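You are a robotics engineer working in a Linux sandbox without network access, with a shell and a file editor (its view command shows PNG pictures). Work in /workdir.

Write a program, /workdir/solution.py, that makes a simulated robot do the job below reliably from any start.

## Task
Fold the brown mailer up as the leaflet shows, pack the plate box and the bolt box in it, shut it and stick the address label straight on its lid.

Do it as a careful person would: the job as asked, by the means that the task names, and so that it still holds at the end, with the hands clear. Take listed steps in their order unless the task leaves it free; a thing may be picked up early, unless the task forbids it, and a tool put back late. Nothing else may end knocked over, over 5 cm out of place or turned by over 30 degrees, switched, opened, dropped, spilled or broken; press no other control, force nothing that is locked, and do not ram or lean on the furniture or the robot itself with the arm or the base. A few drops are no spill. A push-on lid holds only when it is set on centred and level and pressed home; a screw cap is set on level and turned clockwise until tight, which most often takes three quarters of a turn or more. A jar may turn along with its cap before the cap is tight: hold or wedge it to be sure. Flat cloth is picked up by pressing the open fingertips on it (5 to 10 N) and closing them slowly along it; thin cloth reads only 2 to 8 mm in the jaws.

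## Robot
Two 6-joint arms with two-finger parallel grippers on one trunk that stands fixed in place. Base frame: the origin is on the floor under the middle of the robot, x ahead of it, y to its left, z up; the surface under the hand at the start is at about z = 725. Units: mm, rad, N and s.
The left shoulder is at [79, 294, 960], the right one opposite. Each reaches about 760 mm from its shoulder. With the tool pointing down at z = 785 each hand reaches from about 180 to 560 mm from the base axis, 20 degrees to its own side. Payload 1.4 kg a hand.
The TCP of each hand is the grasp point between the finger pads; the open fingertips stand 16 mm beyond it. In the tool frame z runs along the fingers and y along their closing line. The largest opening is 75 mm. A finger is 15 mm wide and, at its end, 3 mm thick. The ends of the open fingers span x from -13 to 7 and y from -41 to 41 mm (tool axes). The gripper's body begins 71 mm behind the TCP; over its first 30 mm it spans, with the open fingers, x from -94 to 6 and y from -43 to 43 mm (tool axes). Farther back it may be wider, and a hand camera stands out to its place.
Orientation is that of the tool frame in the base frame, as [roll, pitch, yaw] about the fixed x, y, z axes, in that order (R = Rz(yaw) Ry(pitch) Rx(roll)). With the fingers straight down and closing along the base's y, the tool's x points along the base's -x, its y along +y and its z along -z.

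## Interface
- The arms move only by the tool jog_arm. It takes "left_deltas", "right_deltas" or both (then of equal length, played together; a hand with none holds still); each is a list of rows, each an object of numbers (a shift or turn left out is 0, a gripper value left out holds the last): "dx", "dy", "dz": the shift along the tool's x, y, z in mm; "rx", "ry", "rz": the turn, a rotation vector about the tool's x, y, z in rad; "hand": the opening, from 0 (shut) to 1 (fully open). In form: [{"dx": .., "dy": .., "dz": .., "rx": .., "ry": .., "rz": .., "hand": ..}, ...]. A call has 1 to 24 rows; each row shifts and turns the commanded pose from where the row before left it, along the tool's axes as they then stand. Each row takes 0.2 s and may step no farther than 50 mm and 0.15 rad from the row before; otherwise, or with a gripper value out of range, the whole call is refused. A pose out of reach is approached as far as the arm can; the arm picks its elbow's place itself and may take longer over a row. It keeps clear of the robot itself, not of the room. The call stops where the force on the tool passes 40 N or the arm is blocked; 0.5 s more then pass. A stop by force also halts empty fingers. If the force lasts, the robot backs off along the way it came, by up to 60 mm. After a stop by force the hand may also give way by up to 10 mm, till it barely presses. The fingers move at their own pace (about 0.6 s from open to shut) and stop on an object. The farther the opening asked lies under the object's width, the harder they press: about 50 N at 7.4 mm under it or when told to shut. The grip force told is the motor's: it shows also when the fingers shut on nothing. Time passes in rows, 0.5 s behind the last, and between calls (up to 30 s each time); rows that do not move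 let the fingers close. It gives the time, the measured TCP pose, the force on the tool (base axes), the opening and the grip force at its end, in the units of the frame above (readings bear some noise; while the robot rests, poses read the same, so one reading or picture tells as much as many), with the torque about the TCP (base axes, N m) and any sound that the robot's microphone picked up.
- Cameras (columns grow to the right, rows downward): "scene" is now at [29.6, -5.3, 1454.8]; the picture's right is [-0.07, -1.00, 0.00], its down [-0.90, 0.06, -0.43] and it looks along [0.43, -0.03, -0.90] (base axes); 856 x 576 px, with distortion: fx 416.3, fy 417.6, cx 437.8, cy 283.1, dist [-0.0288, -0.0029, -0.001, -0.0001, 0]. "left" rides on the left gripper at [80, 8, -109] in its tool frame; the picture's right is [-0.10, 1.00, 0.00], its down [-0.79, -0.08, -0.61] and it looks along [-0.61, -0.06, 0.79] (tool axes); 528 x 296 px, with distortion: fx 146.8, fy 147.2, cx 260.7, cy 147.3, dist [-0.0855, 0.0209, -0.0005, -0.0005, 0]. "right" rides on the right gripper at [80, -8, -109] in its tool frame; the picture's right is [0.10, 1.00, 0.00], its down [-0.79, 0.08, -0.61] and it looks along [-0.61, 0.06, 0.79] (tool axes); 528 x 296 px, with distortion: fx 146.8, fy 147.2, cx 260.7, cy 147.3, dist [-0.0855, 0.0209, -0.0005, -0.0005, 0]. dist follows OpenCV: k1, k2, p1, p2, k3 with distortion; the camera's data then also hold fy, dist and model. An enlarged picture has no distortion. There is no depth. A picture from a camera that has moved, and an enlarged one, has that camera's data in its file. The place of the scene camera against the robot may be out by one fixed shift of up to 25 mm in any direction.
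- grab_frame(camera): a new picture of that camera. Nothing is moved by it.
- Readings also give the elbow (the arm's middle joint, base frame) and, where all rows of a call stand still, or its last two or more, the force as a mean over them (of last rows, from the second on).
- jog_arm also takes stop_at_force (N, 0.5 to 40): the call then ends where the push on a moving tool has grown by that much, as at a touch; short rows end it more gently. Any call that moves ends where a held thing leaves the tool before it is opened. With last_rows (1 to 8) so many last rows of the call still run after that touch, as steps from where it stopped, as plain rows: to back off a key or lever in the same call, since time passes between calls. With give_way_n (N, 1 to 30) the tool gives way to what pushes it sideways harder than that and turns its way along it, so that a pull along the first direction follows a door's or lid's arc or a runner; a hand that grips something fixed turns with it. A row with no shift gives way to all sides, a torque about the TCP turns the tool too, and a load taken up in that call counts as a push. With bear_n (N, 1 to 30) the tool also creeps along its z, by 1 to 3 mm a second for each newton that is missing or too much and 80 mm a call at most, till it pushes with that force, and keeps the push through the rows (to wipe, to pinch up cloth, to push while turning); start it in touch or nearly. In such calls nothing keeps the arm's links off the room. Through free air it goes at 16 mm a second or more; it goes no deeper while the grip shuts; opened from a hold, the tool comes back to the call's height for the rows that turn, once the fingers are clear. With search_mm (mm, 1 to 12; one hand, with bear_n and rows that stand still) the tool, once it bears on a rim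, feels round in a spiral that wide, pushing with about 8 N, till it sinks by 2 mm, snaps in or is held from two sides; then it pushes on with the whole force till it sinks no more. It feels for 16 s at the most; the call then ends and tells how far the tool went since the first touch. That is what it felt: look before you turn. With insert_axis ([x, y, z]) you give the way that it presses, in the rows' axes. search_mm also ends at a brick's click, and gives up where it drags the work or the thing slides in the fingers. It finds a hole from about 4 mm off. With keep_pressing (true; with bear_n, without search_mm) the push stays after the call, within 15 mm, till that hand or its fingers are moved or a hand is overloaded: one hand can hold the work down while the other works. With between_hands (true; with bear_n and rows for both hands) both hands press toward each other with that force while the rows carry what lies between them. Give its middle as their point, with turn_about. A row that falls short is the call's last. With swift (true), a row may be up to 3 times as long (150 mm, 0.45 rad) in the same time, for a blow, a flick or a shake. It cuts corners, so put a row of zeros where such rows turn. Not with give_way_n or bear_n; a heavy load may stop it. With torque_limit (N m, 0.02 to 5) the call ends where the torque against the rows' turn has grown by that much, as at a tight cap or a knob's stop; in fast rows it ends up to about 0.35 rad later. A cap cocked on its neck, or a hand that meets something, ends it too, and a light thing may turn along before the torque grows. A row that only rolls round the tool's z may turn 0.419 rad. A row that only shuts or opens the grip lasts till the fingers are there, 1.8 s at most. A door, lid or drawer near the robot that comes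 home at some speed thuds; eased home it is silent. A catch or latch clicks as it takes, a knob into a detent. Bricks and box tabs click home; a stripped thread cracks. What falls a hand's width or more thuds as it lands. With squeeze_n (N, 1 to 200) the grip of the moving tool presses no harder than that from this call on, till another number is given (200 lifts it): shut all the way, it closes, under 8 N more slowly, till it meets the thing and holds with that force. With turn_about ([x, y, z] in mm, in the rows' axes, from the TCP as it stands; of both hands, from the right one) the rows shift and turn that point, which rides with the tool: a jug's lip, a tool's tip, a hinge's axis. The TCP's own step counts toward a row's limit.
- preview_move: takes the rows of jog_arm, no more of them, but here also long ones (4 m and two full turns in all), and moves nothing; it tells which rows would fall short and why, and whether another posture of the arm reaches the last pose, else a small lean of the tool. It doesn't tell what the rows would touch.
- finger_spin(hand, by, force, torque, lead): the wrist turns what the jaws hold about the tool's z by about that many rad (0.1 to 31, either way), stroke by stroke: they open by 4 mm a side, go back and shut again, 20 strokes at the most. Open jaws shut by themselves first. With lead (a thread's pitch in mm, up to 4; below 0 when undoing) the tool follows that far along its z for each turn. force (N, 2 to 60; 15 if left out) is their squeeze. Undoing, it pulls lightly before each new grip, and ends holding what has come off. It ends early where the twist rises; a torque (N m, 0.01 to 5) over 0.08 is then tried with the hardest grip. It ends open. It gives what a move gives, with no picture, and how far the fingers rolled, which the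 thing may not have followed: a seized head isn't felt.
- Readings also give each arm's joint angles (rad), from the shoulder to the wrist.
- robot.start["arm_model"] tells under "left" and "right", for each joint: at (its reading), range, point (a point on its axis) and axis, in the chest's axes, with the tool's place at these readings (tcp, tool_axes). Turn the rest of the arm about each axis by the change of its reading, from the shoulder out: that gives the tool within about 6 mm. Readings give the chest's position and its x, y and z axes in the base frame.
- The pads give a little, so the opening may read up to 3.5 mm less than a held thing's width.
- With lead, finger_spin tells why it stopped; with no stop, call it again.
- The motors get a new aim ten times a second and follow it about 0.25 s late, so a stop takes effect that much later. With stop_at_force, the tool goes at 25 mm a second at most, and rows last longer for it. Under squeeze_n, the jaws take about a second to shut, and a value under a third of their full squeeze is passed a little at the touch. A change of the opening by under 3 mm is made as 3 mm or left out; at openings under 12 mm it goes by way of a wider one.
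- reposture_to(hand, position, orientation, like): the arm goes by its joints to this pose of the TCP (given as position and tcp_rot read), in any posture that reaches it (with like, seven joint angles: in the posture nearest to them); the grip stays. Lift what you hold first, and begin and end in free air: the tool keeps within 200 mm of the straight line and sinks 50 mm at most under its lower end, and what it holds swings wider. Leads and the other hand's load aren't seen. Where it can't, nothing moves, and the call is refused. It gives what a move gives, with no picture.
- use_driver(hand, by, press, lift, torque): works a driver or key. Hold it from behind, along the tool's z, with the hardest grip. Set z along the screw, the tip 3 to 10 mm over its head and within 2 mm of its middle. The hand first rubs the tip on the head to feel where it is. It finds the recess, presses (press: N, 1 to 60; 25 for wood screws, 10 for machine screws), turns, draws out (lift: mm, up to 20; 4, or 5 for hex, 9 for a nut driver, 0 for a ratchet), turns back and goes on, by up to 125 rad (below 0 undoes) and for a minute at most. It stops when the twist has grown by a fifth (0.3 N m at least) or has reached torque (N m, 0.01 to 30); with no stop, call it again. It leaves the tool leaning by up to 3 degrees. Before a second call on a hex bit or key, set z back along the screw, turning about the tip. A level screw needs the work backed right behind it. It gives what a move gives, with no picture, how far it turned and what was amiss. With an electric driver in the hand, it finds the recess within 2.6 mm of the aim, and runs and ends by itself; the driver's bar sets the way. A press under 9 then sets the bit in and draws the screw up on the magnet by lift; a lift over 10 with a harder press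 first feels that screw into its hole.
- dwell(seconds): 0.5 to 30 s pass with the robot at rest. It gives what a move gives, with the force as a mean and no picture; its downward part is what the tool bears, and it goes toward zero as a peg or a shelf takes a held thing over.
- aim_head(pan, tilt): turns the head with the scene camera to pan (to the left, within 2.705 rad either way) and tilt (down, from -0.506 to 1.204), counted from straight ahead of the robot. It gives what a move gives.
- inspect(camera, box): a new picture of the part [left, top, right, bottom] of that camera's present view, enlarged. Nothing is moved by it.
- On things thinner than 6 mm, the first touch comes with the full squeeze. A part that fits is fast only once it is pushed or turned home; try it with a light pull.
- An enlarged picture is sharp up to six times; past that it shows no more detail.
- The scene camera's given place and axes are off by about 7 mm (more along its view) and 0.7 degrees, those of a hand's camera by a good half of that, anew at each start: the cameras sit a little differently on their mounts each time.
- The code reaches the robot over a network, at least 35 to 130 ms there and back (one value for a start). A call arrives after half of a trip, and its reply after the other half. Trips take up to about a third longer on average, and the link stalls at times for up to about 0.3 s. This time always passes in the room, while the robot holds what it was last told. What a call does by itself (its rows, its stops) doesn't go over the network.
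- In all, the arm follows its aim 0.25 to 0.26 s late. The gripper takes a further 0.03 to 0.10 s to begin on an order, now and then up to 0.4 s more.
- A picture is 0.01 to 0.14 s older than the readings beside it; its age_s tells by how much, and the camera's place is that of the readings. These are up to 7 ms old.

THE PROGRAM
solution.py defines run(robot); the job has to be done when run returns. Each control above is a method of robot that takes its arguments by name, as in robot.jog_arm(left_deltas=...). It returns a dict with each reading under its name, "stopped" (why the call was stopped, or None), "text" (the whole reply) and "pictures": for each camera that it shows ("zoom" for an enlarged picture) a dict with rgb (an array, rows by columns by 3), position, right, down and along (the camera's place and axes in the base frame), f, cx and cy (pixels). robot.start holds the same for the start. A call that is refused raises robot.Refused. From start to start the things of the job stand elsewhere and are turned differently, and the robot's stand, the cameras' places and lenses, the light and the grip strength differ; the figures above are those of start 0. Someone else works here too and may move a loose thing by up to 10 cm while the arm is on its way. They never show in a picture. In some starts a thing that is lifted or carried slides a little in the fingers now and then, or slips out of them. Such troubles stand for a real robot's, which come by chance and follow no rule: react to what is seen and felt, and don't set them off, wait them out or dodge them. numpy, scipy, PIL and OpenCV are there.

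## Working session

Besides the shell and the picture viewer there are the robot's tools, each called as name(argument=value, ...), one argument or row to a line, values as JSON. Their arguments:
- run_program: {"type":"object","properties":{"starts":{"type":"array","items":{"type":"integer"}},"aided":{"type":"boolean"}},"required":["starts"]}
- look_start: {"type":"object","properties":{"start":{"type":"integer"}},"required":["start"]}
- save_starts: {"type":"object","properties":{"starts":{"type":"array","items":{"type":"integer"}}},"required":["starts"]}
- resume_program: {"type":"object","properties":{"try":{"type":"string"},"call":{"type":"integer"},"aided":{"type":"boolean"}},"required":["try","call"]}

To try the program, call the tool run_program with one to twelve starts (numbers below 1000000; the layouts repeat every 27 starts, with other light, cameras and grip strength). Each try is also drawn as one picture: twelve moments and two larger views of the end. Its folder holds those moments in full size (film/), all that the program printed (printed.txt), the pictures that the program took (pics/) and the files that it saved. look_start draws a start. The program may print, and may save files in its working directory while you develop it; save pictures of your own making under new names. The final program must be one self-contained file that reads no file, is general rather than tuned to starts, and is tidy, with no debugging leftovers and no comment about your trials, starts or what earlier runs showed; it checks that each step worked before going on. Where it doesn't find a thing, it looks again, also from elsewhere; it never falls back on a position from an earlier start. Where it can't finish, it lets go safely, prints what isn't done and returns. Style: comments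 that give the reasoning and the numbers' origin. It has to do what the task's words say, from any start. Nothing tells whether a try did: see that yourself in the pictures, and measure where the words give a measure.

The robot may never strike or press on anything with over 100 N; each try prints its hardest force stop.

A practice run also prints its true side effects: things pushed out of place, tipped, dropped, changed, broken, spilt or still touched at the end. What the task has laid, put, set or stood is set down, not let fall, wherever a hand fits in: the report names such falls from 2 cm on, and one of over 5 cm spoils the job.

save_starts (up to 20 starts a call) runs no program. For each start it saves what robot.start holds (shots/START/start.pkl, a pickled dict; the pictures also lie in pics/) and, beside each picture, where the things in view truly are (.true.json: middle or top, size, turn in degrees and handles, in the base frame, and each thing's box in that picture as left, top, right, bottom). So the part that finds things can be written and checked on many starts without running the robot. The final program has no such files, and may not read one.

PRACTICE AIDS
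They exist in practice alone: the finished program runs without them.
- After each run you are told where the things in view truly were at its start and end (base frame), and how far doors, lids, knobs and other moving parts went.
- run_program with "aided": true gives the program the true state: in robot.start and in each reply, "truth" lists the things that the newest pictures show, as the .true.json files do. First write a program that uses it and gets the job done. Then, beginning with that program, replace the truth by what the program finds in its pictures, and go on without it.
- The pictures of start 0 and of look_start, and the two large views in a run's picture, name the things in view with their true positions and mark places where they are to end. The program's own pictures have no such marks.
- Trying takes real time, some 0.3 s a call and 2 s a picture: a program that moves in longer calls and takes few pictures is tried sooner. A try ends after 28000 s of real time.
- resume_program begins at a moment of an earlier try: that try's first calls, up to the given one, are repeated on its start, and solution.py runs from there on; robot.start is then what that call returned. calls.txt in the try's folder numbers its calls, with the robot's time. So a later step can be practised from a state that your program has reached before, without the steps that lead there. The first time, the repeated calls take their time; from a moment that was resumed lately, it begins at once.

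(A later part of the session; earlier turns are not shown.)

```bash
cd /workdir && cat src/a_base.py src/b_mailer.py
```

```text
import cv2
import numpy as np
from scipy.spatial import cKDTree
from scipy.spatial.transform import Rotation

UP = np.array([0.0, 0.0, 1.0])
HANDS = ("left", "right")
OTHER = {"left": "right", "right": "left"}
# The sign of the mailer's x on each hand's side (x runs to the robot's right, y to the lid).
SIDE = {"left": -1, "right": 1}


class GiveUp(Exception):
    """The job cannot go on; the text says what is not done."""


class Blocked(Exception):
    """A move ended before its last row."""


# ---------------------------------------------------------------- geometry

def vec(*v):
    return np.array(v, float)


def unit(v):
    return v / np.linalg.norm(v, axis=-1, keepdims=True)


def turn(rotvec):
    return cv2.Rodrigues(np.asarray(rotvec, float))[0]


def rotvec(R):
    return Rotation.from_matrix(R).as_rotvec()


def sin(deg):
    return np.sin(np.radians(deg))


def cos(deg):
    return np.cos(np.radians(deg))


def wrap(deg):
    return (deg + 180) % 360 - 180


def yawed(deg):
    return turn(UP * np.radians(deg))


def axes(z, x):
    """The tool attitude with its fingers along z and its camera side as near to x as can be."""
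    z = unit(np.asarray(z, float))
    x = unit(x - z * (x @ z))
    return np.column_stack([x, np.cross(z, x), z])


def pointing(azimuth, tilt, camera):
    """Fingers `tilt` degrees off straight down towards `azimuth`, the camera on the side `camera`."""
    return axes(vec(cos(azimuth) * sin(tilt), sin(azimuth) * sin(tilt), -cos(tilt)),
                vec(cos(camera), sin(camera), 0))


class Frame:
    """A place on the table: an origin and a turn about the vertical."""

    def __init__(self, origin, yaw):
        self.origin, self.yaw, self.R = np.asarray(origin, float), float(yaw), yawed(yaw)

    def __call__(self, *p):
        return self.origin + np.asarray(p[0] if len(p) == 1 else p, float) @ self.R.T

    def local(self, p):
        return (np.asarray(p, float) - self.origin) @ self.R


# ---------------------------------------------------------------- the arms

# The middle of the shut fingertips in the tool frame (task sheet: 16 mm beyond the TCP).
TIP = vec(1, 0, 16)
OPEN = 75.0


def fingertip(R, towards, opening=OPEN):
    """The tool point at the tip of that finger which lies towards the given direction. The tip is
    12 mm wide, so a leaning finger stands on its lower corner."""
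    return TIP + vec(-6 * np.clip(R[2, 0] / 0.15, -1, 1), np.sign(R[:, 1] @ towards) * (opening / 2 + 1), 0)


class Aim:
    """A waypoint: tool point `at` on `point` with attitude R, exerting `force` there."""

    def __init__(self, point, R, opening=None, force=None, at=TIP):
        self.point, self.R, self.opening, self.at = np.asarray(point, float), R, opening, at
        self.force = None if force is None else np.asarray(force, float)

    @property
    def tcp(self):
        return self.point - self.R @ self.at

    def moved(self, shift, opening=None, force=None):
        return Aim(self.point + shift, self.R, self.opening if opening is None else opening, force, self.at)

    def placed(self, frame):
        """The same waypoint, given in `frame`, in base coordinates."""
        force = None if self.force is None else frame.R @ self.force
        return Aim(frame(self.point), frame.R @ self.R, self.opening, force, self.at)


class Arm:
    """Kinematics of one arm, with its link lengths taken from robot.start["arm_model"]."""

    JOINTS = [0, 1, 3, 4, 5, 6]       # the third of the seven readings is no joint and stays 0
    # N m per rad: the torque read over how far each joint stays behind its command.
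    # The links bend by another 6 % of that, which only the hand's camera shows.
    STIFFNESS = vec(80, 80, 80, 10, 10, 10) / 1.06

    # What the calibration may find, as standard deviations: offsets of the six joints (degrees), a shift
    # of the whole arm (mm), and the hand camera's shift (mm) and turn (degrees) on its mount.
    SLACK = vec(1, 1, 1, 4, 4, 4, 10, 10, 10, 3, 3, 3, 0.4, 0.4, 0.4)

    def __init__(self, model, chest):
        self.errors = np.zeros(len(self.SLACK))
        pick = lambda key: np.array(model[key], float)[self.JOINTS]
        self.rest, self.range = pick("at"), pick("range")
        self.points, self.axes = pick("point") + chest, unit(pick("axis"))
        self.tcp = np.array(model["tcp"]) + chest
        u, _, v = np.linalg.svd(np.array(model["tool_axes"]).T)
        self.R = u @ v
        # With all joints at zero the arm stands upright, which lays its lengths bare.
        p, R, pts, axs = self.chain(np.zeros(6))
        self.sign = -np.sign(axs[0, 2])
        self.foot, self.shoulder = pts[0], pts[1]
        self.upper = np.linalg.norm(pts[2] - pts[1])
        fore = pts[3] - pts[2]
        self.fore, self.crank = np.linalg.norm(fore), np.arctan2(fore[0], fore[2])
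        wrist = vec(pts[5, 0], pts[4, 1], pts[4, 2])
        self.neck, self.wrist = np.linalg.norm(wrist - pts[3]), R.T @ (wrist - p)

    def chain(self, q):
        R, t, pts, axs = np.eye(3), np.zeros(3), [], []
        for point, axis, angle in zip(self.points, self.axes, q - self.rest):
            pts.append(R @ point + t)
            axs.append(R @ axis)
            Q = turn(axis * angle)
            t, R = R @ (point - Q @ point) + t, R @ Q
        return R @ self.tcp + t, R @ self.R, np.array(pts), np.array(axs)

    def solve(self, p, R, true=True):
        """Joint readings for true (or read) TCP poses of any leading shape, their least distance from a
        limit (negative if out of reach), and the places of shoulder, elbow, wrist pitch joint and wrist."""
        dot = lambda a, b: (a * b).sum(-1)
        offsets, shift = np.radians(self.errors[:6]) * true, self.errors[6:9] * true
        wrist = p - shift + R @ self.wrist
        azimuth = np.arctan2(wrist[..., 1] - self.foot[1], wrist[..., 0] - self.foot[0])
        out = np.stack([np.cos(azimuth), np.sin(azimuth), 0 * azimuth], -1)
        across = np.cross(UP, out)
        z, x = R[..., 2], R[..., 0]
        pitch = np.arctan2(dot(z, out), z[..., 2]) % (2 * np.pi)
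        neck = np.sin(pitch)[..., None] * out + np.cos(pitch)[..., None] * UP
        joint = wrist - self.neck * neck
        shoulder = vec(*self.foot[:2], self.shoulder[2]) + (self.shoulder[0] - self.foot[0]) * out
        r, h = dot(joint - shoulder, out), (joint - shoulder)[..., 2]
        bend = (r * r + h * h - self.upper ** 2 - self.fore ** 2) / (2 * self.upper * self.fore)
        gamma = np.arccos(np.clip(bend, -1, 1))
        q2 = np.arctan2(r, h) - np.arctan2(self.fore * np.sin(gamma), self.upper + self.fore * np.cos(gamma))
        q3 = gamma - self.crank
        x0 = np.cos(pitch)[..., None] * out - np.sin(pitch)[..., None] * UP
        q = np.stack([-self.sign * azimuth, q2, q3, pitch - q2 - q3,
                      np.arccos(np.clip(-self.sign * dot(z, across), -1, 1)),
                      -self.sign * np.arctan2(dot(np.cross(x0, x), z), dot(x0, x))], -1) - offsets
        margin = np.minimum(q - self.range[:, 0], self.range[:, 1] - q).min(-1)
        # A nearly stretched elbow counts as a limit too: there the arm cannot push along itself.
        margin = np.minimum(margin, 3 * (0.94 - bend))
        elbow = shoulder + self.upper * (np.sin(q2)[..., None] * out + np.cos(q2)[..., None] * UP)
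        return q, margin, np.stack([shoulder, elbow, joint, wrist], -2) + shift

    def place(self, q, errors=None):
        """The true pose at these joint readings."""
        errors = self.errors if errors is None else errors
        p, R = self.chain(q + np.radians(errors[:6]))[:2]
        return p + errors[6:9], R

    def true(self, p, R, errors=None):
        """The true pose for a pose as it is read."""
        q = self.solve(p, R, False)[0]
        (p0, R0), (p1, R1) = self.chain(q)[:2], self.place(q, errors)
        return p + p1 - p0, R1 @ R0.T @ R

    def command(self, aim):
        """The pose to command so that the soft joints, once bent, give the aim's pose and force."""
        q = self.solve(aim.tcp, aim.R)[0]
        p0, R0 = self.place(q)
        if aim.force is not None:
            pts, axs = self.chain(q + np.radians(self.errors[:6]))[2:]
            q = q + np.cross(axs, aim.point - self.errors[6:9] - pts) @ aim.force / 1000 / self.STIFFNESS
        p1, R1 = self.chain(q)[:2]
        return aim.tcp + p1 - p0, R1 @ R0.T @ aim.R


def hand_balls(opening):
    """Balls (x, y, z, radius; tool frame) that fill fingers, slide, motor and camera."""
    finger = [(1, 1, 13, 3), (-4, 3, 0, 6), (-2, 4, -15, 7), (-20, 4, -12, 6), (-2, 7, -32, 9),
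              (-22, 7, -32, 9), (-42, 6, -32, 8)]
    balls = [(x, s * (opening / 2 + y), z, r) for x, y, z, r in finger for s in (-1, 1)]
    balls += [(x, s * (opening / 2 + 10), -58, 13) for x in (-6, -32, -58, -85) for s in (-1, 1)]
    balls += [(x, y, -86, 20) for x in (-12, -44, -76) for y in (-26, 0, 26)]
    balls += [(-44, 0, -120, 34), (-44, 0, -166, 40), (10, 0, -127, 9), (35, 0, -127, 9),
              (60, 0, -127, 9), (86, 0, -126, 22)]
    return np.array(balls, float)


def arm_balls(arm, p, R, opening):
    """Centres (leading shape of p, ball, 3) and radii of the balls that fill a whole arm."""
    hand = hand_balls(opening)
    joints = arm.solve(p, R)[2]
    t = np.linspace(0.2, 1, 5)[:, None]
    links = [joints[..., i, None, :] * (1 - t) + joints[..., i + 1, None, :] * t for i in (0, 1)]
    shoulder, elbow, joint, wrist = np.moveaxis(joints, -2, 0)
    motor = wrist + 65 * unit(np.cross(wrist - joint, np.cross(elbow - shoulder, joint - elbow)))
    centres = p[..., None, :] + hand[:, :3] @ np.swapaxes(R, -1, -2)
    return np.concatenate([centres, motor[..., None, :]] + links, -2), np.r_[hand[:, 3], 35, np.full(10, 42.0)]


def gap(a, b):
    """The least distance between two sets of balls."""
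    distance = np.linalg.norm(a[0][..., :, None, :] - b[0][..., None, :, :], axis=-1)
    return (distance - a[1][:, None] - b[1]).min((-1, -2))


# ---------------------------------------------------------------- the mailer

CARD = 3.0


def _blank():
    """The die-cut blank, measured off a rectified picture (mm; x along the box, y to the lid).
    name: (parent, a point of its crease, the way it lies from there, outline)."""
    both = lambda half: half + [(-x, y) for x, y in half[::-1]]
    notch = [(11, -124), (8, -117), (3, -113.5)]
    panels = {
        "base": (None, None, None, both([(108, -62), (108, 62)])),
        "front": ("base", (0, -62), (0, -1), both([(105.5, -62), (105.5, -124)] + notch)),
        "back": ("base", (0, 62), (0, 1), both([(105, 62), (105, 124.6)])),
        "lid": ("back", (0, 124.6), (0, 1), both([(97, 124.6), (97, 243)])),
        "tuck": ("lid", (0, 243), (0, 1), both([(92.5, 243), (92.5, 282), (90, 291), (83, 298), (73, 301)])),
    }
    ear = [(105, 64), (159, 64), (163, 68), (163, 106), (138, 120), (105, 121.5)]
    wing = [(97, 128), (108, 130), (120, 138), (134, 153), (151, 177), (151, 220), (97, 238)]
    for hand, s in SIDE.items():
        flap = lambda parent, x, outline: (parent, (s * x, 0), (s, 0), [(s * a, b) for a, b in outline])
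        panels.update({
            f"{hand} front ear": flap("front", 105, [(x, -y) for x, y in ear]),
            f"{hand} back ear": flap("back", 105, ear),
            f"{hand} wing": flap("lid", 96.5, wing),
            f"{hand} outer": flap("base", 108, [(108, -63), (171, -63), (171, 63), (108, 63)]),
            f"{hand} top": flap(f"{hand} outer", 171, [(171, -59), (177.4, -59), (177.4, 59), (171, 59)]),
            f"{hand} inner": flap(f"{hand} top", 177.4, [(177.4, -59), (240, -56), (240, 56), (177.4, 59)]),
        })
    return panels


PANELS = _blank()


class Hinge:
    """A crease through `point`; its flap lies along `flat` at 0 degrees and along `raised` at 90."""

    def __init__(self, point, flat, raised=UP):
        self.point, self.flat, self.raised = np.asarray(point, float), np.asarray(flat, float), raised

    def along(self, angle):
        return self.flat * cos(angle) + self.raised * sin(angle)

    def normal(self, angle):
        return self.along(angle + 90)

    def at(self, angle, radius, behind=0.0):
        """A point `radius` out on the flap and `behind` it on the side that pushes it on."""
        return self.point + radius * self.along(angle) - behind * self.normal(angle)

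    def astride(self, angle, side, lean):
        """The attitude of fingers that point down both faces of the flap at `angle`. They lean by `lean`
        towards `side`, a way along the crease; the camera is on the other side."""
        return axes(side * sin(lean) - self.along(angle) * cos(lean), -side)


def panel_poses(angles):
    """For each panel the (R, t) that takes points of the flat blank to their folded places."""
    poses = {}
    for name, (parent, point, way, _) in PANELS.items():
        if parent is None:
            poses[name] = np.eye(3), vec(0, 0, CARD / 2)
            continue
        R, t = poses[parent]
        Q, pivot = turn(vec(way[1], -way[0], 0) * np.radians(angles.get(name, 0.0))), vec(*point, 0)
        poses[name] = R @ Q, t + R @ (pivot - Q @ pivot)
    return poses


def crease(name, angles, x=0.0, y=0.0):
    """The named panel's crease as it now stands (mailer frame), taken at blank position x or y."""
    parent, point, way, _ = PANELS[name]
    R, t = panel_poses(angles)[parent]
    return Hinge(R @ vec(point[0] or x, point[1] or y, 0) + t, R @ vec(*way, 0), R @ UP)


def _samples(outline, pitch=8):
    outline = np.array(outline, np.float32)
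    low, high = outline.min(0), outline.max(0)
    grid = [(x, y) for x in np.arange(low[0], high[0], pitch) for y in np.arange(low[1], high[1], pitch)]
    points = [p for p in grid if cv2.pointPolygonTest(outline, (float(p[0]), float(p[1])), True) > 3]
    for a, b in zip(outline, np.roll(outline, -1, 0)):
        points += list(np.linspace(a, b, int(np.linalg.norm(b - a) / pitch) + 1, endpoint=False))
    return np.c_[np.array(points), np.zeros(len(points))]


SAMPLES = {name: _samples(panel[3]) for name, panel in PANELS.items()}


def card_points(angles, names=PANELS):
    """Points all over the folded card (mailer frame)."""
    poses = panel_poses(angles)
    return np.vstack([SAMPLES[name] @ poses[name][0].T + poses[name][1] for name in names])
```

```bash
cd /workdir && cat src/c_rig.py src/m_job.py
```

```text
# ---------------------------------------------------------------- moving the hands

class Rig:
    """Both arms. The robot takes relative rows only, so the commanded poses are kept here."""

    def __init__(self, robot):
        self.robot, self.reading = robot, robot.start
        chest = np.array(robot.start["chest position"], float)
        self.arms = {h: Arm(robot.start["arm_model"][h], chest) for h in HANDS}
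        self.commanded = {h: self.read(h) for h in HANDS}
        self.mounts = {h: (robot.start["pictures"][h]["position"] - self.read(h)[0]) @ self.read(h)[1] for h in HANDS}
        self.aims = {h: self.here(h) for h in HANDS}

    def read(self, hand):
        return (np.array(self.reading[hand + "_position"], float),
                Rotation.from_euler("xyz", self.reading[hand + "_tcp_rot"]).as_matrix())

    def pose(self, hand):
        return self.arms[hand].true(*self.read(hand))

    def camera_error(self, hand, read, errors=None):
        """The rigid motion (R, t) from where the hand's camera is said to be to where it is."""
        arm = self.arms[hand]
        errors = arm.errors if errors is None else errors
        p, R = arm.true(*read, errors)
        Q = R @ turn(np.radians(errors[12:])) @ read[1].T
        return Q, p + R @ (self.mounts[hand] + errors[9:12]) - Q @ (read[0] + read[1] @ self.mounts[hand])

    def tip(self, hand, at=TIP):
        p, R = self.pose(hand)
        return p + R @ at

    def here(self, hand, at=TIP):
        return Aim(self.tip(hand, at), self.pose(hand)[1], at=at)

    def force(self, hand):
        """The force on the tool."""
        return np.array(self.reading[hand + "_ft_force"], float)

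    def opening(self, hand):
        return self.reading[hand + "_gripper_width"]

    def jog(self, **arguments):
        self.reading = self.robot.jog_arm(**arguments)

    def go(self, paths, step=30.0, swing=0.13, **options):
        """Plays {hand: aim or list of aims} together, `step` mm and `swing` rad a row at the most."""
        paths = {h: path if isinstance(path, list) else [path] for h, path in paths.items()}
        now, rows, states = dict(self.commanded), {h: [] for h in paths}, []
        for i in range(max(map(len, paths.values()))):
            aims = {h: path[min(i, len(path) - 1)] for h, path in paths.items()}
            goals, start = {h: self.arms[h].command(aim) for h, aim in aims.items()}, dict(now)
            turns = {h: rotvec(start[h][1].T @ goals[h][1]) for h in paths}
            count = int(np.ceil(max(1, *(max(np.linalg.norm(goals[h][0] - start[h][0]) / step,
                                             np.linalg.norm(turns[h]) / swing) - 1e-6 for h in paths))))
            for share in np.arange(1, count + 1) / count:
                for h, aim in aims.items():
                    p = start[h][0] + (goals[h][0] - start[h][0]) * share
                    R = start[h][1] @ turn(turns[h] * share)
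                    delta = np.r_[now[h][1].T @ (p - now[h][0]), rotvec(now[h][1].T @ R)]
                    rows[h].append(dict(zip(("dx", "dy", "dz", "rx", "ry", "rz"), map(float, delta))))
                    if aim.opening is not None:
                        rows[h][-1]["hand"] = float(np.clip(aim.opening / OPEN, 0, 1))
                    now[h] = p, R
                states.append(dict(now))
        for i in range(0, len(states), 24):
            self.jog(**{h + "_deltas": r[i:i + 24] for h, r in rows.items()}, **options)
            self.commanded = states[min(i + 23, len(states) - 1)]
            if self.reading["stopped"] or "out of reach" in self.reading["text"]:
                # A stop by force puts the commands of both hands where the hands are.
                for h in HANDS if self.reading["stopped"] else paths:
                    self.commanded[h], self.aims[h] = self.read(h), self.here(h)
                raise Blocked(self.reading["stopped"] or "a pose is out of reach")
        self.aims.update({h: path[-1] for h, path in paths.items()})

    def wait(self, seconds):
        self.reading = self.robot.dwell(seconds=seconds)

    def touch(self, hand, aim):
        """Lowers the tool point from where it is onto the surface at `aim`; gives the height read there."""
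        self.go({hand: [aim.moved(12 * UP), aim.moved(-2 * UP), aim.moved(-4 * UP, force=-3 * UP)]}, step=7)
        return self.tip(hand, aim.at)[2]

    def press(self, hand, aim, force):
        """Stands the hand on `aim` with a downward force. The arm is stiff that way, so the full force is
        fed forward from the pose read in a light touch, not from the pose aimed at."""
        self.go({hand: [aim.moved(6 * UP), aim, aim.moved(0, force=-9 * UP)]}, step=8)
        self.go({hand: self.here(hand, aim.at).moved(0, aim.opening, -force * UP)}, step=6)

    def balls(self, hand, aim=None, opening=None):
        aim = aim or self.aims[hand]
        return arm_balls(self.arms[hand], aim.tcp, aim.R, self.opening(hand) if opening is None else opening)

    def margin(self, hand, p, R):
        """How far poses are from the arm's limits (rad). The robot refuses poses with any part of the
        hand within 170 mm of the trunk's middle plane; 100 mm from there count as one radian."""
        balls = hand_balls(OPEN)
        ahead = (p[..., None, 0] + R[..., 0, :] @ balls[:, :3].T - balls[:, 3]).min(-1)
        return np.minimum(self.arms[hand].solve(p, R)[1], (ahead - 160) / 100)

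    def glide(self, hand, start, end):
        """Waypoints from one aim to another with all joints turning evenly, which keeps off their limits."""
        arm = self.arms[hand]
        a, b = arm.solve(start.tcp, start.R)[0], arm.solve(end.tcp, end.R)[0]
        poses = [arm.place(q) for q in np.linspace(a, b, int(np.abs(b - a).max() / 0.1) + 2)[1:-1]]
        return [Aim(p + R @ TIP, R, end.opening) for p, R in poses] + [end]


# ---------------------------------------------------------------- the job

BASE = (-100, 100, -58, 58)
STANCE = 62.0


def stack(aims):
    return np.array([a.tcp for a in aims]), np.array([a.R for a in aims])


class Job:
    def __init__(self, robot):
        self.robot, self.rig = robot, Rig(robot)
        self.table = 725.0
        self.mailer, self.angles = None, {}
        self.things = {}
        self.holding = None
        self.scene, self.scene_error = robot.start["pictures"]["scene"], (np.eye(3), np.zeros(3))

    # ------------------------------------------------------------ looking

    def view(self, camera, points=None):
        """A new picture; with `points` an enlarged one of the part that shows them."""
        rig = self.rig
        error = self.scene_error if camera == "scene" else rig.camera_error(camera, rig.read(camera))
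        balls = [rig.balls(h, rig.here(h)) for h in HANDS]
        balls = np.vstack([b[0] for b in balls]), np.concatenate([b[1] for b in balls])
        if points is None:
            picture = self.robot.grab_frame(camera=camera)["pictures"][camera]
            self.scene = picture if camera == "scene" else self.scene
        else:
            whole = View(self.scene, balls, error)
            pixels = whole.project(points)
            low, high = np.maximum(pixels.min(0) - 20, 0), np.minimum(pixels.max(0) + 20, whole.size - 1)
            picture = self.robot.inspect(camera=camera, box=[int(v) for v in (*low, *high)])["pictures"]["zoom"]
        return View(picture, balls, error)

    def find_blank(self):
        view = self.view("scene")
        frame = locate_card(view, {}, self.table)[1]
        card, share, _ = fit_card([view], Card(frame, {}), {"place": (15, 4), "camera": (3, 0.3)}, (8, 6, 4, 3, 3))
        self.mailer = card.frame
        return share

    def look(self, place=(6, 2), cameras=("scene",), **creases):
        """Measures the mailer anew. The arguments say how far its place and creases may have changed."""
        region = self.mailer(np.vstack([card_points(self.angles), card_points({}, ["base"]) * 1.5]))
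        views = [self.view(camera, region if camera == "scene" else None) for camera in cameras]
        slack = {"place": place, "camera": (0.7, 0.1), **{n: creases.get(n.replace(" ", "_"), 1.5) for n in CREASES}}
        card, share, covariance = fit_card(views, Card(self.mailer, self.angles), slack, (40, 30, 20, 12, 8, 5, 4, 4))
        self.note(f"look share {share:.2f} moved {self.mailer.local(card.frame.origin)[:2]} {card.frame.yaw - self.mailer.yaw:.1f}",
                  *[f"{n}={a:.0f}~{s:.1f}" for (n, a), s in zip(card.angles.items(), np.sqrt(np.diag(covariance))[3:]) if abs(a) > 3])
        self.mailer, self.angles = card.frame, card.angles
        self.shown(views, card)
        return share

    def shown(self, views, card):
        pass

    def viewpoints(self, hand, count):
        """Poses over the blank whose pictures show much of its outline, with the wrist as varied as can be."""
        random, tree, outline = np.random.default_rng(1), self.obstacles(), self.mailer(card_points({}))
        options = []
        while len(options) < 150:
            R = pointing(random.uniform(-180, 180), random.uniform(0, 55), random.uniform(-180, 180))
            aim = Aim(self.mailer(random.uniform(-200, 200), random.uniform(-130, 250), random.uniform(60, 140)), R, 0)
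            # The hand's camera sits 80 mm out and 109 mm back, and looks 38 degrees across the fingers.
            sight = unit(outline - aim.tcp - R @ vec(80, 0, -109)) @ R
            shown = (np.abs(sight @ vec(0.79, 0, 0.61)) < 0.85 * (sight @ vec(-0.61, 0, 0.79))) & (sight[:, 0] > -0.85)
            if shown.mean() > 0.55 and self.reach(hand, [aim]) > 0.2 and self.clearance(hand, [aim], tree)[0] > 50:
                options.append(aim)
        joints = self.rig.arms[hand].solve(*stack(options))[0]
        chosen = [int(np.argmax([a.point[2] - 200 * a.R[2, 2] for a in options]))]
        while len(chosen) < count:
            chosen.append(np.linalg.norm(joints[:, None] - joints[chosen], axis=2).min(1).argmax())
        return [options[chosen[0]]] + [options[i] for i in sorted(chosen[1:], key=lambda i: joints[i, 5])]

    def calibrate(self):
        calibration = Calibration(self.rig, self.mailer)
        for hand in HANDS:
            for aim in self.viewpoints(hand, 8):
                self.travel(hand, aim)
                self.rig.wait(0.5)
                view = self.view(hand)
                _, share, covariance = fit_card([view], Card(self.mailer, {}), {"camera": (15, 5)}, (25, 25, 16, 12, 8, 5, 4, 3, 3))
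                if share > 0.65:
                    misses = calibration.add_view(hand, view, covariance[-6:, -6:])
                    self.mailer = calibration.frame()
            # Pictures leave some doubt how far the camera is behind the fingertips; a touch settles it.
            options = [Aim(p, pointing(0, 0, 180), 0) for p in self.mailer(card_points({}, ("base", "front", "back", "lid")))
                       if abs(self.mailer.local(p)[0]) < 80 and -100 < self.mailer.local(p)[1] < 220]
            spot = max(options, key=lambda a: self.reach(hand, [a])).moved(CARD / 2 * UP)
            self.travel(hand, spot.moved(25 * UP))
            self.rig.touch(hand, spot)
            misses = calibration.add_touch(hand)
            self.mailer = calibration.frame()
            self.let_go(hand)
            self.travel(hand, self.home(hand))
        view = self.view("scene", self.mailer(card_points({})))
        share = fit_card([view], Card(self.mailer, {}), {"camera": (15, 1)}, (40, 30, 16, 12, 8, 5, 4, 3, 3))[1]
        self.scene_error = view.error()
        self.note(f"calibrated {calibration.found * 10} misses {misses * 10} scene {share:.2f} {view.eye - view.told[0]}")

    # ------------------------------------------------------------ getting about

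    def obstacles(self, card=True):
        clouds = list(self.things.values()) + ([self.mailer(card_points(self.angles))] if card else [])
        return cKDTree(np.vstack(clouds))

    def clearance(self, hand, aims, tree, other=None):
        """For each aim the arm's least distance from things, table, robot and other arm."""
        opening = self.rig.opening(hand) if aims[-1].opening is None else aims[-1].opening
        centres, radii = balls = arm_balls(self.rig.arms[hand], *stack(aims), opening)
        free = np.minimum(tree.query(centres)[0] - 3, centres[..., 2] - self.table) - radii
        return np.minimum(free.min(-1), gap(balls, other or self.rig.balls(OTHER[hand])) - 15)

    def reach(self, hand, aims):
        return self.rig.margin(hand, *stack(aims)).min()

    def home(self, hand, height=230):
        s = -SIDE[hand]
        return Aim(vec(300, s * 400, self.table + height), pointing(0, 10, 180), self.rig.aims[hand].opening)

    def travel(self, hand, goal):
        """Takes a hand that is clear of everything to `goal`, round whatever is in the way."""
        rig, tree = self.rig, self.obstacles()
        start = rig.aims[hand]
        start = Aim(start.point, start.R, goal.opening, at=start.at)
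        need = min(20, self.clearance(hand, [start, goal], tree).min() - 1)
        random, best = np.random.default_rng(0), None
        for attempt in range(120):
            vias = []
            if attempt in (1, 2):
                vias = [start.moved(50 * attempt * UP), goal.moved(50 * attempt * UP)]
            elif attempt > 2:
                vias = [a.moved(random.uniform(0, 100) * UP - random.uniform(0, 80) * a.R[:, 2]) for a in (start, goal)]
                if attempt % 2:
                    vias.insert(1, self.home(hand).moved(random.normal(0, 50, 3), goal.opening))
            stops = [start] + vias + [goal]
            if vias and self.reach(hand, vias) < min(0.03, self.reach(hand, [start, goal]) - 0.01):
                continue
            path = [a for one, two in zip(stops, stops[1:]) for a in rig.glide(hand, one, two)]
            if self.reach(hand, path) < min(0, self.reach(hand, [start, goal])):
                continue
            free = self.clearance(hand, path, tree).min()
            if best is None or free > best[0]:
                best = free, path
            if free >= need:
                break
        self.note(f"travel {hand} attempt {attempt} free {best[0]:.0f} need {need:.0f}")
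        rig.go({hand: best[1]}, step=45, swing=0.145)

    def note(self, *text):
        pass

    # ------------------------------------------------------------ holding the card down

    def holder(self, hand, panel, cost, work=(), shapes=(), frames=()):
        """The best way for `hand` to stand with both fingertips on the rectangle `panel` (mailer frame). It
        keeps clear of the other hand's aims `work` and of the card as it is and in all `shapes`, and stays
        within reach if the mailer goes to `frames`. `cost` rates a spot in mm."""
        rig, (x0, x1, y0, y1) = self.rig, panel
        options = []
        for tilt in (0, 12, 24, 36):
            for azimuth in range(0, 360, 30):
                for camera in (azimuth, azimuth + 180) if tilt else (azimuth,):
                    R = pointing(azimuth, tilt, camera)
                    dx, dy = np.abs(R[:2, 1]) * STANCE / 2 + 8
                    if x1 - x0 > 2 * dx and y1 - y0 > 2 * dy:
                        options += [Aim((x, y, CARD), R, STANCE) for x in np.arange(x0 + dx, x1 - dx, 18)
                                    for y in np.linspace(y0 + dy, y1 - dy, 5)]
        price = np.array([0.1 * cost(*a.point[:2]) + 0.35 * np.degrees(np.arccos(-a.R[2, 2])) for a in options])
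        tcp, R = stack(options)
        margin = np.min([rig.margin(hand, f(tcp), f.R @ R) for f in (self.mailer, *frames)], 0)
        other, work = rig.arms[OTHER[hand]], [a.placed(self.mailer) for a in work] + [rig.aims[OTHER[hand]]]
        poses = [pose for a in work for pose in ((a.tcp, a.R), other.true(*other.command(a)))]
        balls = arm_balls(other, *map(np.array, zip(*poses)), max(a.opening or 0 for a in work))
        worker = cKDTree(balls[0].reshape(-1, 3)), np.tile(balls[1], len(poses))
        cards = np.vstack([card_points(shape) for shape in (self.angles, *shapes)])
        tree = cKDTree(np.vstack([self.mailer(cards[cards[:, 2] > 10]), *self.things.values()]))
        best = -1e9, None
        for i in sorted(np.flatnonzero(margin > 0.15), key=lambda i: price[i]):
            if 20 - price[i] < best[0]:
                break
            aim = options[i].placed(self.mailer)
            centres, radii = rig.balls(hand, aim, STANCE)
            pressed = rig.arms[hand].command(aim.moved(0, force=-26 * UP))
            if rig.margin(hand, *pressed) < 0.08:
                continue
            distance, nearest = worker[0].query([centres, arm_balls(rig.arms[hand], *pressed, STANCE)[0]], 12)
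            apart = (distance - worker[1][nearest]).min((0, 2)) - 15
            free = (np.minimum(apart, tree.query(centres)[0]) - radii).min()
            score = min(free, 20) + 5 * min(free - 7, 0) - price[i]
            if score > best[0]:
                best = score, options[i], free
        self.note(f"holder {hand} free {best[2]:.0f} at {best[1].point} z {best[1].R[:, 2] * 10} x {best[1].R[:, 0] * 10}")
        return best[1]

    def hold(self, hand, stand, force=26):
        aim = stand.placed(self.mailer)
        self.travel(hand, aim.moved(25 * UP))
        self.rig.press(hand, aim, force)
        self.holding = hand

    def let_go(self, hand, rise=30):
        aim, self.holding = self.rig.aims[hand], None
        self.rig.go({hand: [aim.moved(0), aim.moved(rise * UP)]}, step=15)

    def slide(self, hand, goal, panel=BASE, force=13):
        """Drags the mailer to the frame `goal` by two fingertips."""
        shift, spin = goal.origin - self.mailer.origin, wrap(goal.yaw - self.mailer.yaw)
        frames = [Frame(self.mailer.origin + shift * t, self.mailer.yaw + spin * t) for t in np.linspace(0, 1, 7)]
        stand = self.holder(hand, panel, lambda x, y: np.hypot(x, y - 30), frames=frames)
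        self.hold(hand, stand, force)
        # The card's friction on the table, about 0.35, bends the wrist back unless it is fed forward.
        aims = [stand.placed(frame) for frame in frames]
        self.rig.go({hand: [b.moved(0, force=force * (0.45 * unit(b.point - a.point + 1e-3 * UP) - UP))
                            for a, b in zip(aims, aims[1:])]}, step=10, swing=0.06)
        self.rig.go({hand: aims[-1].moved(0, force=-force * UP)})
        self.mailer = goal
        self.let_go(hand)

    # ------------------------------------------------------------ folding

    def play(self, hand, aims, **options):
        """Plays aims given in the mailer's frame. A hand that holds the card down leans against their push."""
        paths = {hand: [a.placed(self.mailer) for a in aims]}
        if self.holding == OTHER[hand]:
            stand = self.rig.aims[self.holding]
            paths[self.holding] = [stand.moved(0, force=stand.force * UP - (0 if a.force is None else 0.7 * a.force * (1 - UP)))
                                   for a in paths[hand]]
        self.rig.go(paths, **options)
```

```bash
cd /workdir && cat src/n_fold.py devlayer.py dry.py build.sh last.sh
```

```text
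    def pry(self, hand, hinge, length, side, rolls, lean=35):
        """Raises a flat flap: one fingertip stands just inside its crease, the other squeezes its cut
        edge, and the hand rolls about the first. The first hold on the edge is only as deep as the card is
        thick; once the flap stays up a little, the finger takes it again from lower down."""
        rig, R, wide = self.rig, hinge.astride(90 - 2.3, side, lean), min(length + 14, OPEN)
        inner = lambda opening: fingertip(R, -hinge.flat, opening)
        stand = Aim(hinge.at(0, -8, -CARD / 2), R, wide, at=inner(wide))
        self.travel(hand, stand.moved(25 * UP).placed(self.mailer))
        self.play(hand, [stand.moved(6 * UP)], step=8)
        miss = (stand.point - self.mailer.local(rig.tip(hand, stand.at))) * (1 - UP)
        both = Aim(stand.tcp + R @ inner(0) + miss, R, wide, at=inner(0))
        self.play(hand, [both.moved(3 * UP), both, both.moved(0, force=-10 * UP)], step=8)
        push, axis = -23 * UP, self.mailer.R @ np.cross(hinge.flat, hinge.raised)
        for _ in range(2):
            rig.go({hand: rig.here(hand, inner(0.6 * wide)).moved(0, force=push)}, step=8)
        rig.go({hand: [rig.aims[hand].moved(0, 0, push)] * 3}, squeeze_n=14)
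        pivot = rig.here(hand, inner(rig.opening(hand)))
        rolled = lambda angle, opening, width: Aim(pivot.point, turn(axis * np.radians(angle)) @ pivot.R, opening, push, inner(width))
        for k, roll in enumerate(rolls):
            width = rig.opening(hand)
            rig.go({hand: [rolled(a, 0, width) for a in np.linspace(k, roll, 8)]}, swing=0.06)
            self.trace("rolled", hand)
            rig.go({hand: [rolled(roll, wide, wide)] * 3}, squeeze_n=200)
            if k + 1 < len(rolls):
                rig.go({hand: [rolled(a, wide, wide) for a in np.linspace(roll, 1, 4)]}, swing=0.1)
                rig.go({hand: [rolled(1, 0, length + 8)] * 3}, squeeze_n=14)
                self.trace("again", hand)
        last = rig.aims[hand]
        rig.go({hand: [last.moved(0), last.moved(25 * UP - 10 * self.mailer.R @ hinge.flat)]}, step=12)
        self.trace("off", hand)

    def track(self, hand, aims, stride=2, **options):
        """Plays pushes a few at a time, each time making up for how far the soft arm has fallen short.
        That is done along the push only: friction ties the finger to the card in the other ways."""
        bias = 0.0
        for k in range(0, len(aims), stride):
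            part = aims[k:k + stride]
            self.play(hand, [a.moved(bias * unit(a.force), force=a.force) for a in part], **options)
            miss = part[-1].point - self.mailer.local(self.rig.tip(hand, part[-1].at))
            bias = np.clip(bias + 0.7 * miss @ unit(part[-1].force) * (not self.dry), -20, 20)
            self.trace(f"miss {miss} bias {bias:.0f}", hand)

    def fold_front(self, hand, over=142):
        s = SIDE[hand]
        side = vec(-s, 0, 0)
        self.pry(hand, crease("front", {}, x=s * 45), 62, side, (26, 46))
        self.angles["front"] = 25
        hinge = crease("front", {}, x=s * 70)

        def finger(point, attack, force=None):
            R = hinge.astride(attack, side, 38)
            return Aim(point, R, 40, force, fingertip(R, hinge.flat, 40))
        entry = [finger(hinge.at(0, r, -z), 60) for r, z in ((76, 36), (72, 8), (52, 8))]
        arc = [finger(hinge.at(a, np.interp(a, (20, 60), (52, 45)), np.interp(a, (20, 60), (12, 2.5))), np.interp(a, (50, 130), (60, 90)),
                      np.interp(a, (25, 50), (2, 6)) * hinge.normal(a)) for a in np.linspace(32, over, 14)]
        self.travel(hand, entry[0].placed(self.mailer))
        self.hold(OTHER[hand], self.holder(OTHER[hand], (-100, 100, 0, 58), lambda x, y: abs(x + s * 30) + 2 * y, entry + arc[::2], [{"front": a} for a in (90, 120, over)]))
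        self.play(hand, entry, step=10)
        self.track(hand, arc, step=10)
        self.rig.wait(8)
        self.play(hand, [a.moved(0) for a in arc[:3:-1]] + [arc[4].moved(vec(0, -10, 50))], step=15)
        self.angles["front"] = 81
        self.let_go(OTHER[hand])

    def fold_back(self, hand, over=142):
        s = SIDE[hand]
        self.pry(hand, crease(f"{hand} wing", {}, y=198), 54.5, vec(0, 1, 0), (26, 44))
        self.angles[f"{hand} wing"] = 20

        def grip(angle, force=0.0, opening=0, radius=22, under=None):
            lean, bend = np.interp(angle, (0, 20, 85, 125), (14, 10, -22, -27)), np.interp(angle, (70, 142), (24, -10))
            wall, wing = crease("back", {}), crease(f"{hand} wing", {"back": angle}, y=192)
            R = wing.astride(bend, wall.along(angle), lean)
            point = wing.at(bend, radius, 2) if under is None else wing.at(0, radius, -under)
            return Aim(point, R, opening, force * wall.normal(angle), fingertip(R, -wing.normal(bend), opening))
        entry = [grip(0, 0, 50, 76, 30), grip(0, 0, 50, 68, 4), grip(0, 0, 50, 24, 4)]
        arc = lambda a, b, c: [grip(t, np.interp(t, (a, b), (0.3, 2.6))) for t in np.linspace(a, c, int((c - a) / 8) + 1)]
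        first, second = arc(3, 20, 84), arc(46, 84, over)
        self.travel(hand, entry[0].placed(self.mailer))
        self.hold(OTHER[hand], self.holder(OTHER[hand], BASE, lambda x, y: abs(x) - 2 * y, first[::2], [{**self.angles, "back": a} for a in (70, 86)]))
        self.play(hand, entry, step=10)
        self.trace("entered", hand)
        self.play(hand, [grip(0, 0, w, 24, 5) for w in (40, 30, 20, 10, 7)], step=10)
        self.play(hand, [grip(0, 0, 0, 24, 6)] * 3, squeeze_n=12)
        self.trace("pinched", hand)
        self.track(hand, first, step=12)
        self.play(hand, [grip(a) for a in (74, 64, 54, 44)], step=20)
        self.let_go(OTHER[hand], 70)
        self.angles["back"] = 44
        flap = (112, 240, -56, 56) if s < 0 else (-240, -112, -56, 56)
        self.hold(OTHER[hand], self.holder(OTHER[hand], flap, lambda x, y: abs(x), second[::2], [{**self.angles, "back": a} for a in (90, 110, 125, over)]))
        self.trace("swapped", hand)
        self.track(hand, second, step=12)
        self.rig.wait(8)
        self.play(hand, [grip(a) for a in np.linspace(over, 82, 7)], step=20)
        self.play(hand, [grip(82).moved(0, 30)] * 2, squeeze_n=200)
        self.trace("open", hand)
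        last = grip(82)
        self.play(hand, [last.moved(-60 * last.R[:, 2], 30)], step=15)
        self.angles["back"] = 81
        self.let_go(OTHER[hand])

    def ear_path(self, hand, wall, over=164):
        s = SIDE[hand]
        hinge = crease(f"{hand} {wall} ear", self.angles, y=92 if wall == "back" else -92)

        def finger(angle, behind, force=None):
            if wall == "back":
                R = pointing(90 + s * np.interp(angle, (60, 160), (88, 45)), 55, -90)
            else:
                R = pointing(90 + s * np.interp(angle, (0, 120), (20, 90)), 12, 90 + s * 90)
            return Aim(hinge.at(angle, 44, behind), R, 0, force and force * hinge.normal(angle), TIP + vec(3, 0, 0))
        start = self.angles.get(f"{hand} {wall} ear", 0)
        first = finger(start, 16)
        return [first.moved(-55 * first.R[:, 2]), first], [finger(a, 5, 1.0) for a in np.linspace(start + 10, over, 12)]

    def fold_ears(self, hand):
        s = SIDE[hand]
        paths = {wall: self.ear_path(hand, wall) for wall in ("back", "front")}
        flap = (112, 240, -56, 56) if s < 0 else (-240, -112, -56, 56)
        self.hold(OTHER[hand], self.holder(OTHER[hand], flap, lambda x, y: abs(x), [a for _, arc in paths.values() for a in arc[::3]]), 20)
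        for wall, (entry, arc) in paths.items():
            self.travel(hand, entry[0].placed(self.mailer))
            self.play(hand, entry, step=15)
            self.track(hand, arc, 3, step=12)
            self.rig.wait(5)
            self.play(hand, [a.moved(0) for a in arc[:3:-1]] + [arc[4].moved(-55 * arc[4].R[:, 2])], step=20)
            self.angles[f"{hand} {wall} ear"] = 88
            self.trace("done", hand)
        self.let_go(OTHER[hand])

    def trace(self, tag, hand):
        pass

# ================= development layer =================
import os, sys, json, pickle
sys.path.insert(0, '/workdir')
import dev
from dev import log
np.set_printoptions(precision=0, suppress=True, linewidth=200)
Job.dry = 'DRY' in os.environ
TRUTH = {}
SHORT = {'front wall': 'front', 'back wall': 'back', 'outer wall': 'outer', 'wall top': 'top', 'inner wall': 'inner', 'lid wing': 'wing', 'tuck flap': 'tuck'}
def pname(n):
    n = n.replace('brown mailer ', '')
    for a, b in SHORT.items(): n = n.replace(a, b)
    return n
def sname(n): return pname(n).replace('left ', 'L').replace('right ', 'R').replace('front ear', 'fe').replace('back ear', 'be')
class Counted:
    def __init__(s, robot): s._r = robot; s.n = 0; s.start = robot.start; s.Refused = robot.Refused; s.take(robot.start)
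    def take(s, r):
        for t in r.get('truth') or []: TRUTH[t['name']] = t
        if r.get('truth'): LAST[0] = r['truth']
    def __getattr__(s, k):
        f = getattr(s._r, k)
        def g(*a, **kw):
            r = f(*a, **kw); s.n += 1; s.take(r); return r
        return g
VERB = [0]
_jog = Rig.jog
def jog(s, **kw):
    _jog(s, **kw); r = s.reading
    extra = [l for l in r['text'].split('\n') if l and not l.startswith(('left_', 'right_', 'chest', 'time', 'head', 'left joints', 'right joints'))]
    if extra: log(f"{r['time_s']:.0f}s", *[e[:200] for e in extra])
Rig.jog = jog
_go = Rig.go
def go(s, paths, **kw):
    ln = sys._getframe(1); ln = ln.f_back if ln.f_code.co_name in ('play', 'touch', 'press') else ln
    where = f"{ln.f_code.co_name}:{ln.f_lineno}"
    if Job.dry:
        for h, path in paths.items():
            path = path if isinstance(path, list) else [path]
            m = s.margin(h, *stack(path)).min()
            cm = [s.arms[h].command(a) for a in path]
            mc = s.margin(h, np.array([c[0] for c in cm]), np.array([c[1] for c in cm])).min()
            g = min(gap(arm_balls(s.arms[h], *c, a.opening or 0), arm_balls(s.arms[OTHER[h]], *s.commanded[OTHER[h]], s.opening(OTHER[h]))) for a, c in zip(path, cm)) if h == list(paths)[0] else 99
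            if min(m, mc) < 0.08 or g < 15: log('WARN', where, h, f'margin {m:.2f} cmd {mc:.2f} gap {g:.0f}')
    if Job.dry and JOB.mailer is not None and ln.f_code.co_name != 'travel':
        for h, path in paths.items():
            if h == JOB.holding: continue
            path = path if isinstance(path, list) else [path]
            for a in path:
                c, r = s.balls(h, a, a.opening if a.opening is not None else s.opening(h)); far = np.linalg.norm(c - a.point, axis=1) > 50
                for n in PANELS:
                    d = (cKDTree(JOB.mailer(card_points(JOB.angles, [n]))).query(c[far])[0] - r[far]).min()
                    if d < 6: log('NEAR', where, h, n, f'{d:.0f}', JOB.mailer.local(a.point))
    _go(s, paths, **kw)
    if VERB[0]:
        log(f"{s.reading['time_s']:.0f}s {where}", *[f"{h[0]} e{JOB.mailer.R.T @ (s.tip(h, s.aims[h].at) - s.aims[h].point)} F{JOB.mailer.R.T @ s.force(h)} w{s.opening(h):.0f}" for h in paths])
Rig.go = go
def note(s, *t): log('  ', *t)
Job.note = note
STRIP = []
def addstrip(rgb, tag):
    im = cv2.resize(np.ascontiguousarray(rgb[:, :, ::-1]), (480, 323), interpolation=cv2.INTER_AREA)
    im = (255 * (im / 255.) ** 0.7).astype('uint8'); cv2.putText(im, f'{len(STRIP)} {tag}', (5, 22), 0, 0.7, (0, 255, 255), 2); STRIP.append(im)
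    k = (len(STRIP) - 1) // 12 * 12; L = STRIP[k:]; L = L + [im * 0] * (-len(L) % 4)
    cv2.imwrite(f'strip{k // 12}.jpg', np.vstack([np.hstack(L[i:i + 4]) for i in range(0, len(L), 4)]))
def snap(s, tag='', at=(0, 0, 50), half=120, cam='scene', box=None):
    if s.dry: return
    if cam == 'scene':
        if not hasattr(s, '_scene'): s._scene = s.robot.grab_frame(camera='scene')['pictures']['scene']
        u, v = dev.project(s._scene, s.mailer(*at))[0]; hv = half * 576 / 856
        u = np.clip(u, half, 856 - half); v = np.clip(v, hv, 575 - hv); box = [u - half, v - hv, u + half, v + hv]
    r = s.robot.inspect(camera=cam, box=[int(b) for b in box]) if box is not None else s.robot.grab_frame(camera=cam)
    addstrip(r['pictures']['zoom' if box is not None else cam]['rgb'], tag); tr = r.get('truth') or []
    log(f"SNAP {len(STRIP) - 1} {s.rig.reading['time_s']:.0f}s {tag}:", *sorted(f"{sname(t['name'])}={t['now']:.0f}" for t in tr if 'now' in t and abs(t['now']) > 1.5),
        *[f"| {t['centre']} yaw {t['yaw']:.0f} tilt {t['tilt']}" for t in tr if t['name'] == 'brown mailer'])
Job.snap = snap
def block(centre, yaw, size):
    g = np.meshgrid(*[np.linspace(-a / 2, a / 2, int(a / 12) + 2) for a in size])
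    return Frame(centre, yaw)(np.stack(g, -1).reshape(-1, 3))
def true_look(s, fresh=True):
    if s.dry and s.mailer is not None: return
    if fresh and not s.dry: s.robot.grab_frame(camera='scene')
    t = TRUTH['brown mailer']; s.mailer = Frame([*t['centre'][:2], 725.], t['yaw'])
    for k in ('plate box', 'bolt box'):
        if k in TRUTH: t = TRUTH[k]; s.things[k] = block(t['centre'], t['yaw'], t['size'])
    if 'address label' in TRUTH and 'feeder' not in s.things:
        t = TRUTH['address label']; f = Frame([*t['centre'][:2], 762], t['yaw'])
        s.things['feeder'] = np.vstack([block(f(0, 46, 0), f.yaw, (120, 118, 75)), block(f(0, 0, 38), f.yaw, (90, 75, 1))])
    for n, t in TRUTH.items():
        if 'now' in t: s.angles[pname(n)] = t['now']
def shift(job, hand, spot, goal, n=8):
    a = job.mailer
    job.slide(hand, spot, [Frame(a.origin + (goal.origin - a.origin) * t, a.yaw + wrap(goal.yaw - a.yaw) * t) for t in np.linspace(0, 1, n)[1:]])
def begin(robot, state=None):
    global JOB
    robot = Counted(robot); robot.start = dict(robot.start)
    if 'arm_model' not in robot.start: robot.start['arm_model'] = pickle.load(open('/workdir/shots/0/start.pkl', 'rb'))['arm_model']
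    if 'scene' not in robot.start.get('pictures', {}) or 'left' not in robot.start['pictures']: robot.start['pictures'] = pickle.load(open('/workdir/shots/0/start.pkl', 'rb'))['pictures']
    JOB = job = Job(robot); job.base_calls = 0; job.gauge = None
    if state:
        d = pickle.load(open(state, 'rb'))
        job.rig.commanded = d['cmd']; job.rig.aims = {h: Aim(*a) for h, a in d['aims'].items()}; job.mailer = Frame(*d['mailer']); job.angles = d['angles']; job.things = d['things']; job.base_calls = d['n']; job.holding = d.get('holding')
        for h, e in d.get('errors', {}).items(): job.rig.arms[h].errors = e
        job.scene_error = d.get('scene_error', job.scene_error); job.scene = d.get('scene', job.scene); job.rig.mounts = d.get('mounts', job.rig.mounts); job.gauge = d.get('gauge')
        for k, v in d['truth'].items(): TRUTH.setdefault(k, v)
        if Job.dry: robot._r.set(d['cmd'], d['open'])
    return job
def mark(job, name):
    n = job.base_calls + job.robot.n
    pickle.dump(dict(cmd=job.rig.commanded, aims={h: (a.point, a.R, a.opening, a.force, a.at) for h, a in job.rig.aims.items()}, mailer=(job.mailer.origin, job.mailer.yaw),
                     angles=job.angles, things=job.things, n=n, holding=job.holding, errors={h: job.rig.arms[h].errors for h in HANDS}, scene_error=job.scene_error, scene=job.scene, mounts=job.rig.mounts, gauge=job.gauge, truth=TRUTH, open={h: job.rig.opening(h) for h in HANDS}), open(f'{name}.pkl', 'wb'))
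    log(f'MARK {name} call {job.robot.n} (+{job.base_calls})')
def overlay(job, view, card, tag=''):
    im = np.ascontiguousarray(view.rgb.astype('uint8')); k = 960 / im.shape[1]; im = cv2.resize(im, None, fx=k, fy=k, interpolation=cv2.INTER_CUBIC)
    keep, points, pixels, normals, on = card.rim(view)
    for p, o in zip(pixels, on): cv2.circle(im, tuple(np.round(((p + .5) * k - .5) * 8).astype(int)), 12, (0, 0, 255) if o else (255, 0, 0), -1, cv2.LINE_AA, 3)
    addstrip(im, tag)
def shown(job, views, card):
    if SHOW[0]:
        for v in views: overlay(job, v, card, 'look')
    log('      true', *sorted(f"{sname(t['name'])}={t['now']:.0f}" for t in LAST[0] if 'now' in t and abs(t['now']) > 1.5), *[f"| err {job.mailer.origin[:2] - t['centre'][:2]} {wrap(job.mailer.yaw - t['yaw']):.1f} at {t['centre']}" for t in LAST[0] if t['name'] == 'brown mailer'])
SHOW = [1]; LAST = [[]]
Job.shown = shown
_look = Job.look
Job.look = lambda s, *a, **k: 1.0 if s.dry else _look(s, *a, **k)
def true_things(job):
    m, a = job.mailer, dict(job.angles); job.mailer = None; true_look(job, False)
    if m is not None: job.mailer, job.angles = m, a
def tr(job, tag, hand='left', cam=True):
    r = job.rig.reading
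    tag = f"{tag} w{r[hand + '_gripper_width']:.0f} F{job.mailer.R.T @ job.rig.force(hand)}"
    if cam: job.snap(tag, cam=hand, box=[170, 90, 360, 218])
    else: job.snap(tag)

TRACE = [1]
Job.trace = lambda job, tag, hand: tr(job, tag, hand, TRACE[0] == 2) if TRACE[0] else None
if Job.dry:
    _pose = Rig.pose
    Rig.pose = lambda s, h: (s.aims[h].tcp, s.aims[h].R) if hasattr(s, 'aims') else _pose(s, h)
def guarded(f):
    def run(robot):
        if Job.dry: return f(robot)
        try: f(robot)
        except Exception as e:
            import traceback
            log('CRASH', repr(e)[:200], *[f'{t.name}:{t.lineno}' for t in traceback.extract_tb(e.__traceback__)][1:])
            try: JOB.snap('crash')
            except Exception: pass
    return run
import sys,glob,runpy,os,time
sys.path.insert(0,'/workdir')
from dev import *
class Fake:
    class Refused(Exception): pass
    def __init__(s,n):
        s.start=pickle.load(open(f'/workdir/shots/{n}/start.pkl','rb'))
        T={t['name']:t for f in glob.glob(f'/workdir/shots/{n}/pics/*.true.json') for t in json.load(open(f))['things']}
        s.start['truth']=list(T.values()); s.r=dict(s.start); s.r.pop('truth')
        s.c={h:pose(s.r,h) for h in('left','right')}; s.n=0; s.r['text']=''; s.rows=0
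    def set(s,c,w):
        s.c=dict(c)
        for h in w: s.r[h+'_gripper_width']=w[h]
    def jog_arm(s,**kw):
        s.n+=1
        for h in s.c:
            for i,w in enumerate(kw.get(h+'_deltas',[])):
                p,R=s.c[h]; d=A([w.get(a,0) for a in('dx','dy','dz')]); v=A([w.get(a,0) for a in('rx','ry','rz')])
                assert np.linalg.norm(d)<=50 and np.linalg.norm(v)<=.15
                s.c[h]=p+R@d,R@rot(v); s.r['time_s']+=.2
                if 'hand' in w: s.r[h+'_gripper_width']=75*w['hand']
            p=s.c[h][0].copy(); s.r[h+'_position']=list(p); s.r[h+'_tcp_rot']=list(Ro.from_matrix(s.c[h][1]).as_euler('xyz'))
        s.r['time_s']+=.6
        return dict(s.r)
    def grab_frame(s,camera): return dict(pictures=s.start['pictures'])
    def inspect(s,camera,box): return dict(s.r,pictures={'zoom':s.start['pictures'][camera]})
    def dwell(s,seconds): s.r['time_s']+=seconds; return dict(s.r)
    def aim_head(s,**k): return dict(s.r)
os.makedirs('/workdir/tmp/dry',exist_ok=True); os.chdir('/workdir/tmp/dry'); os.system('rm -f *'); os.environ['DRY']='1'
f=Fake(int(sys.argv[1])); t=time.time()
try: runpy.run_path('/workdir/solution.py')['run'](f); print('dry ok',f.n,'calls',round(f.r['time_s']),'s; cpu',round(time.time()-t,1))
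finally: os.system("grep -E '%s' log.txt"%(sys.argv[2] if len(sys.argv)>2 else 'WARN|holder|attempt [0-9][0-9]'))
#!/bin/bash
# ./build.sh exp.py : core + dev layer + experiment -> solution.py
cd /workdir; cat src/[a-y]_*.py > core.py
if [ -n "$1" ]; then cat core.py devlayer.py $1 > solution.py; else cat core.py src/z_*.py > solution.py; fi
#!/bin/bash
d=$(ls -dt /workdir/runs/*/ | head -1); echo $d; cut -c1-${W:-260} $d/log.txt | tail -${1:-100}; for f in $d/strip*.jpg; do [ -f $f ] && cp $f /workdir/tmp/; done; true
```

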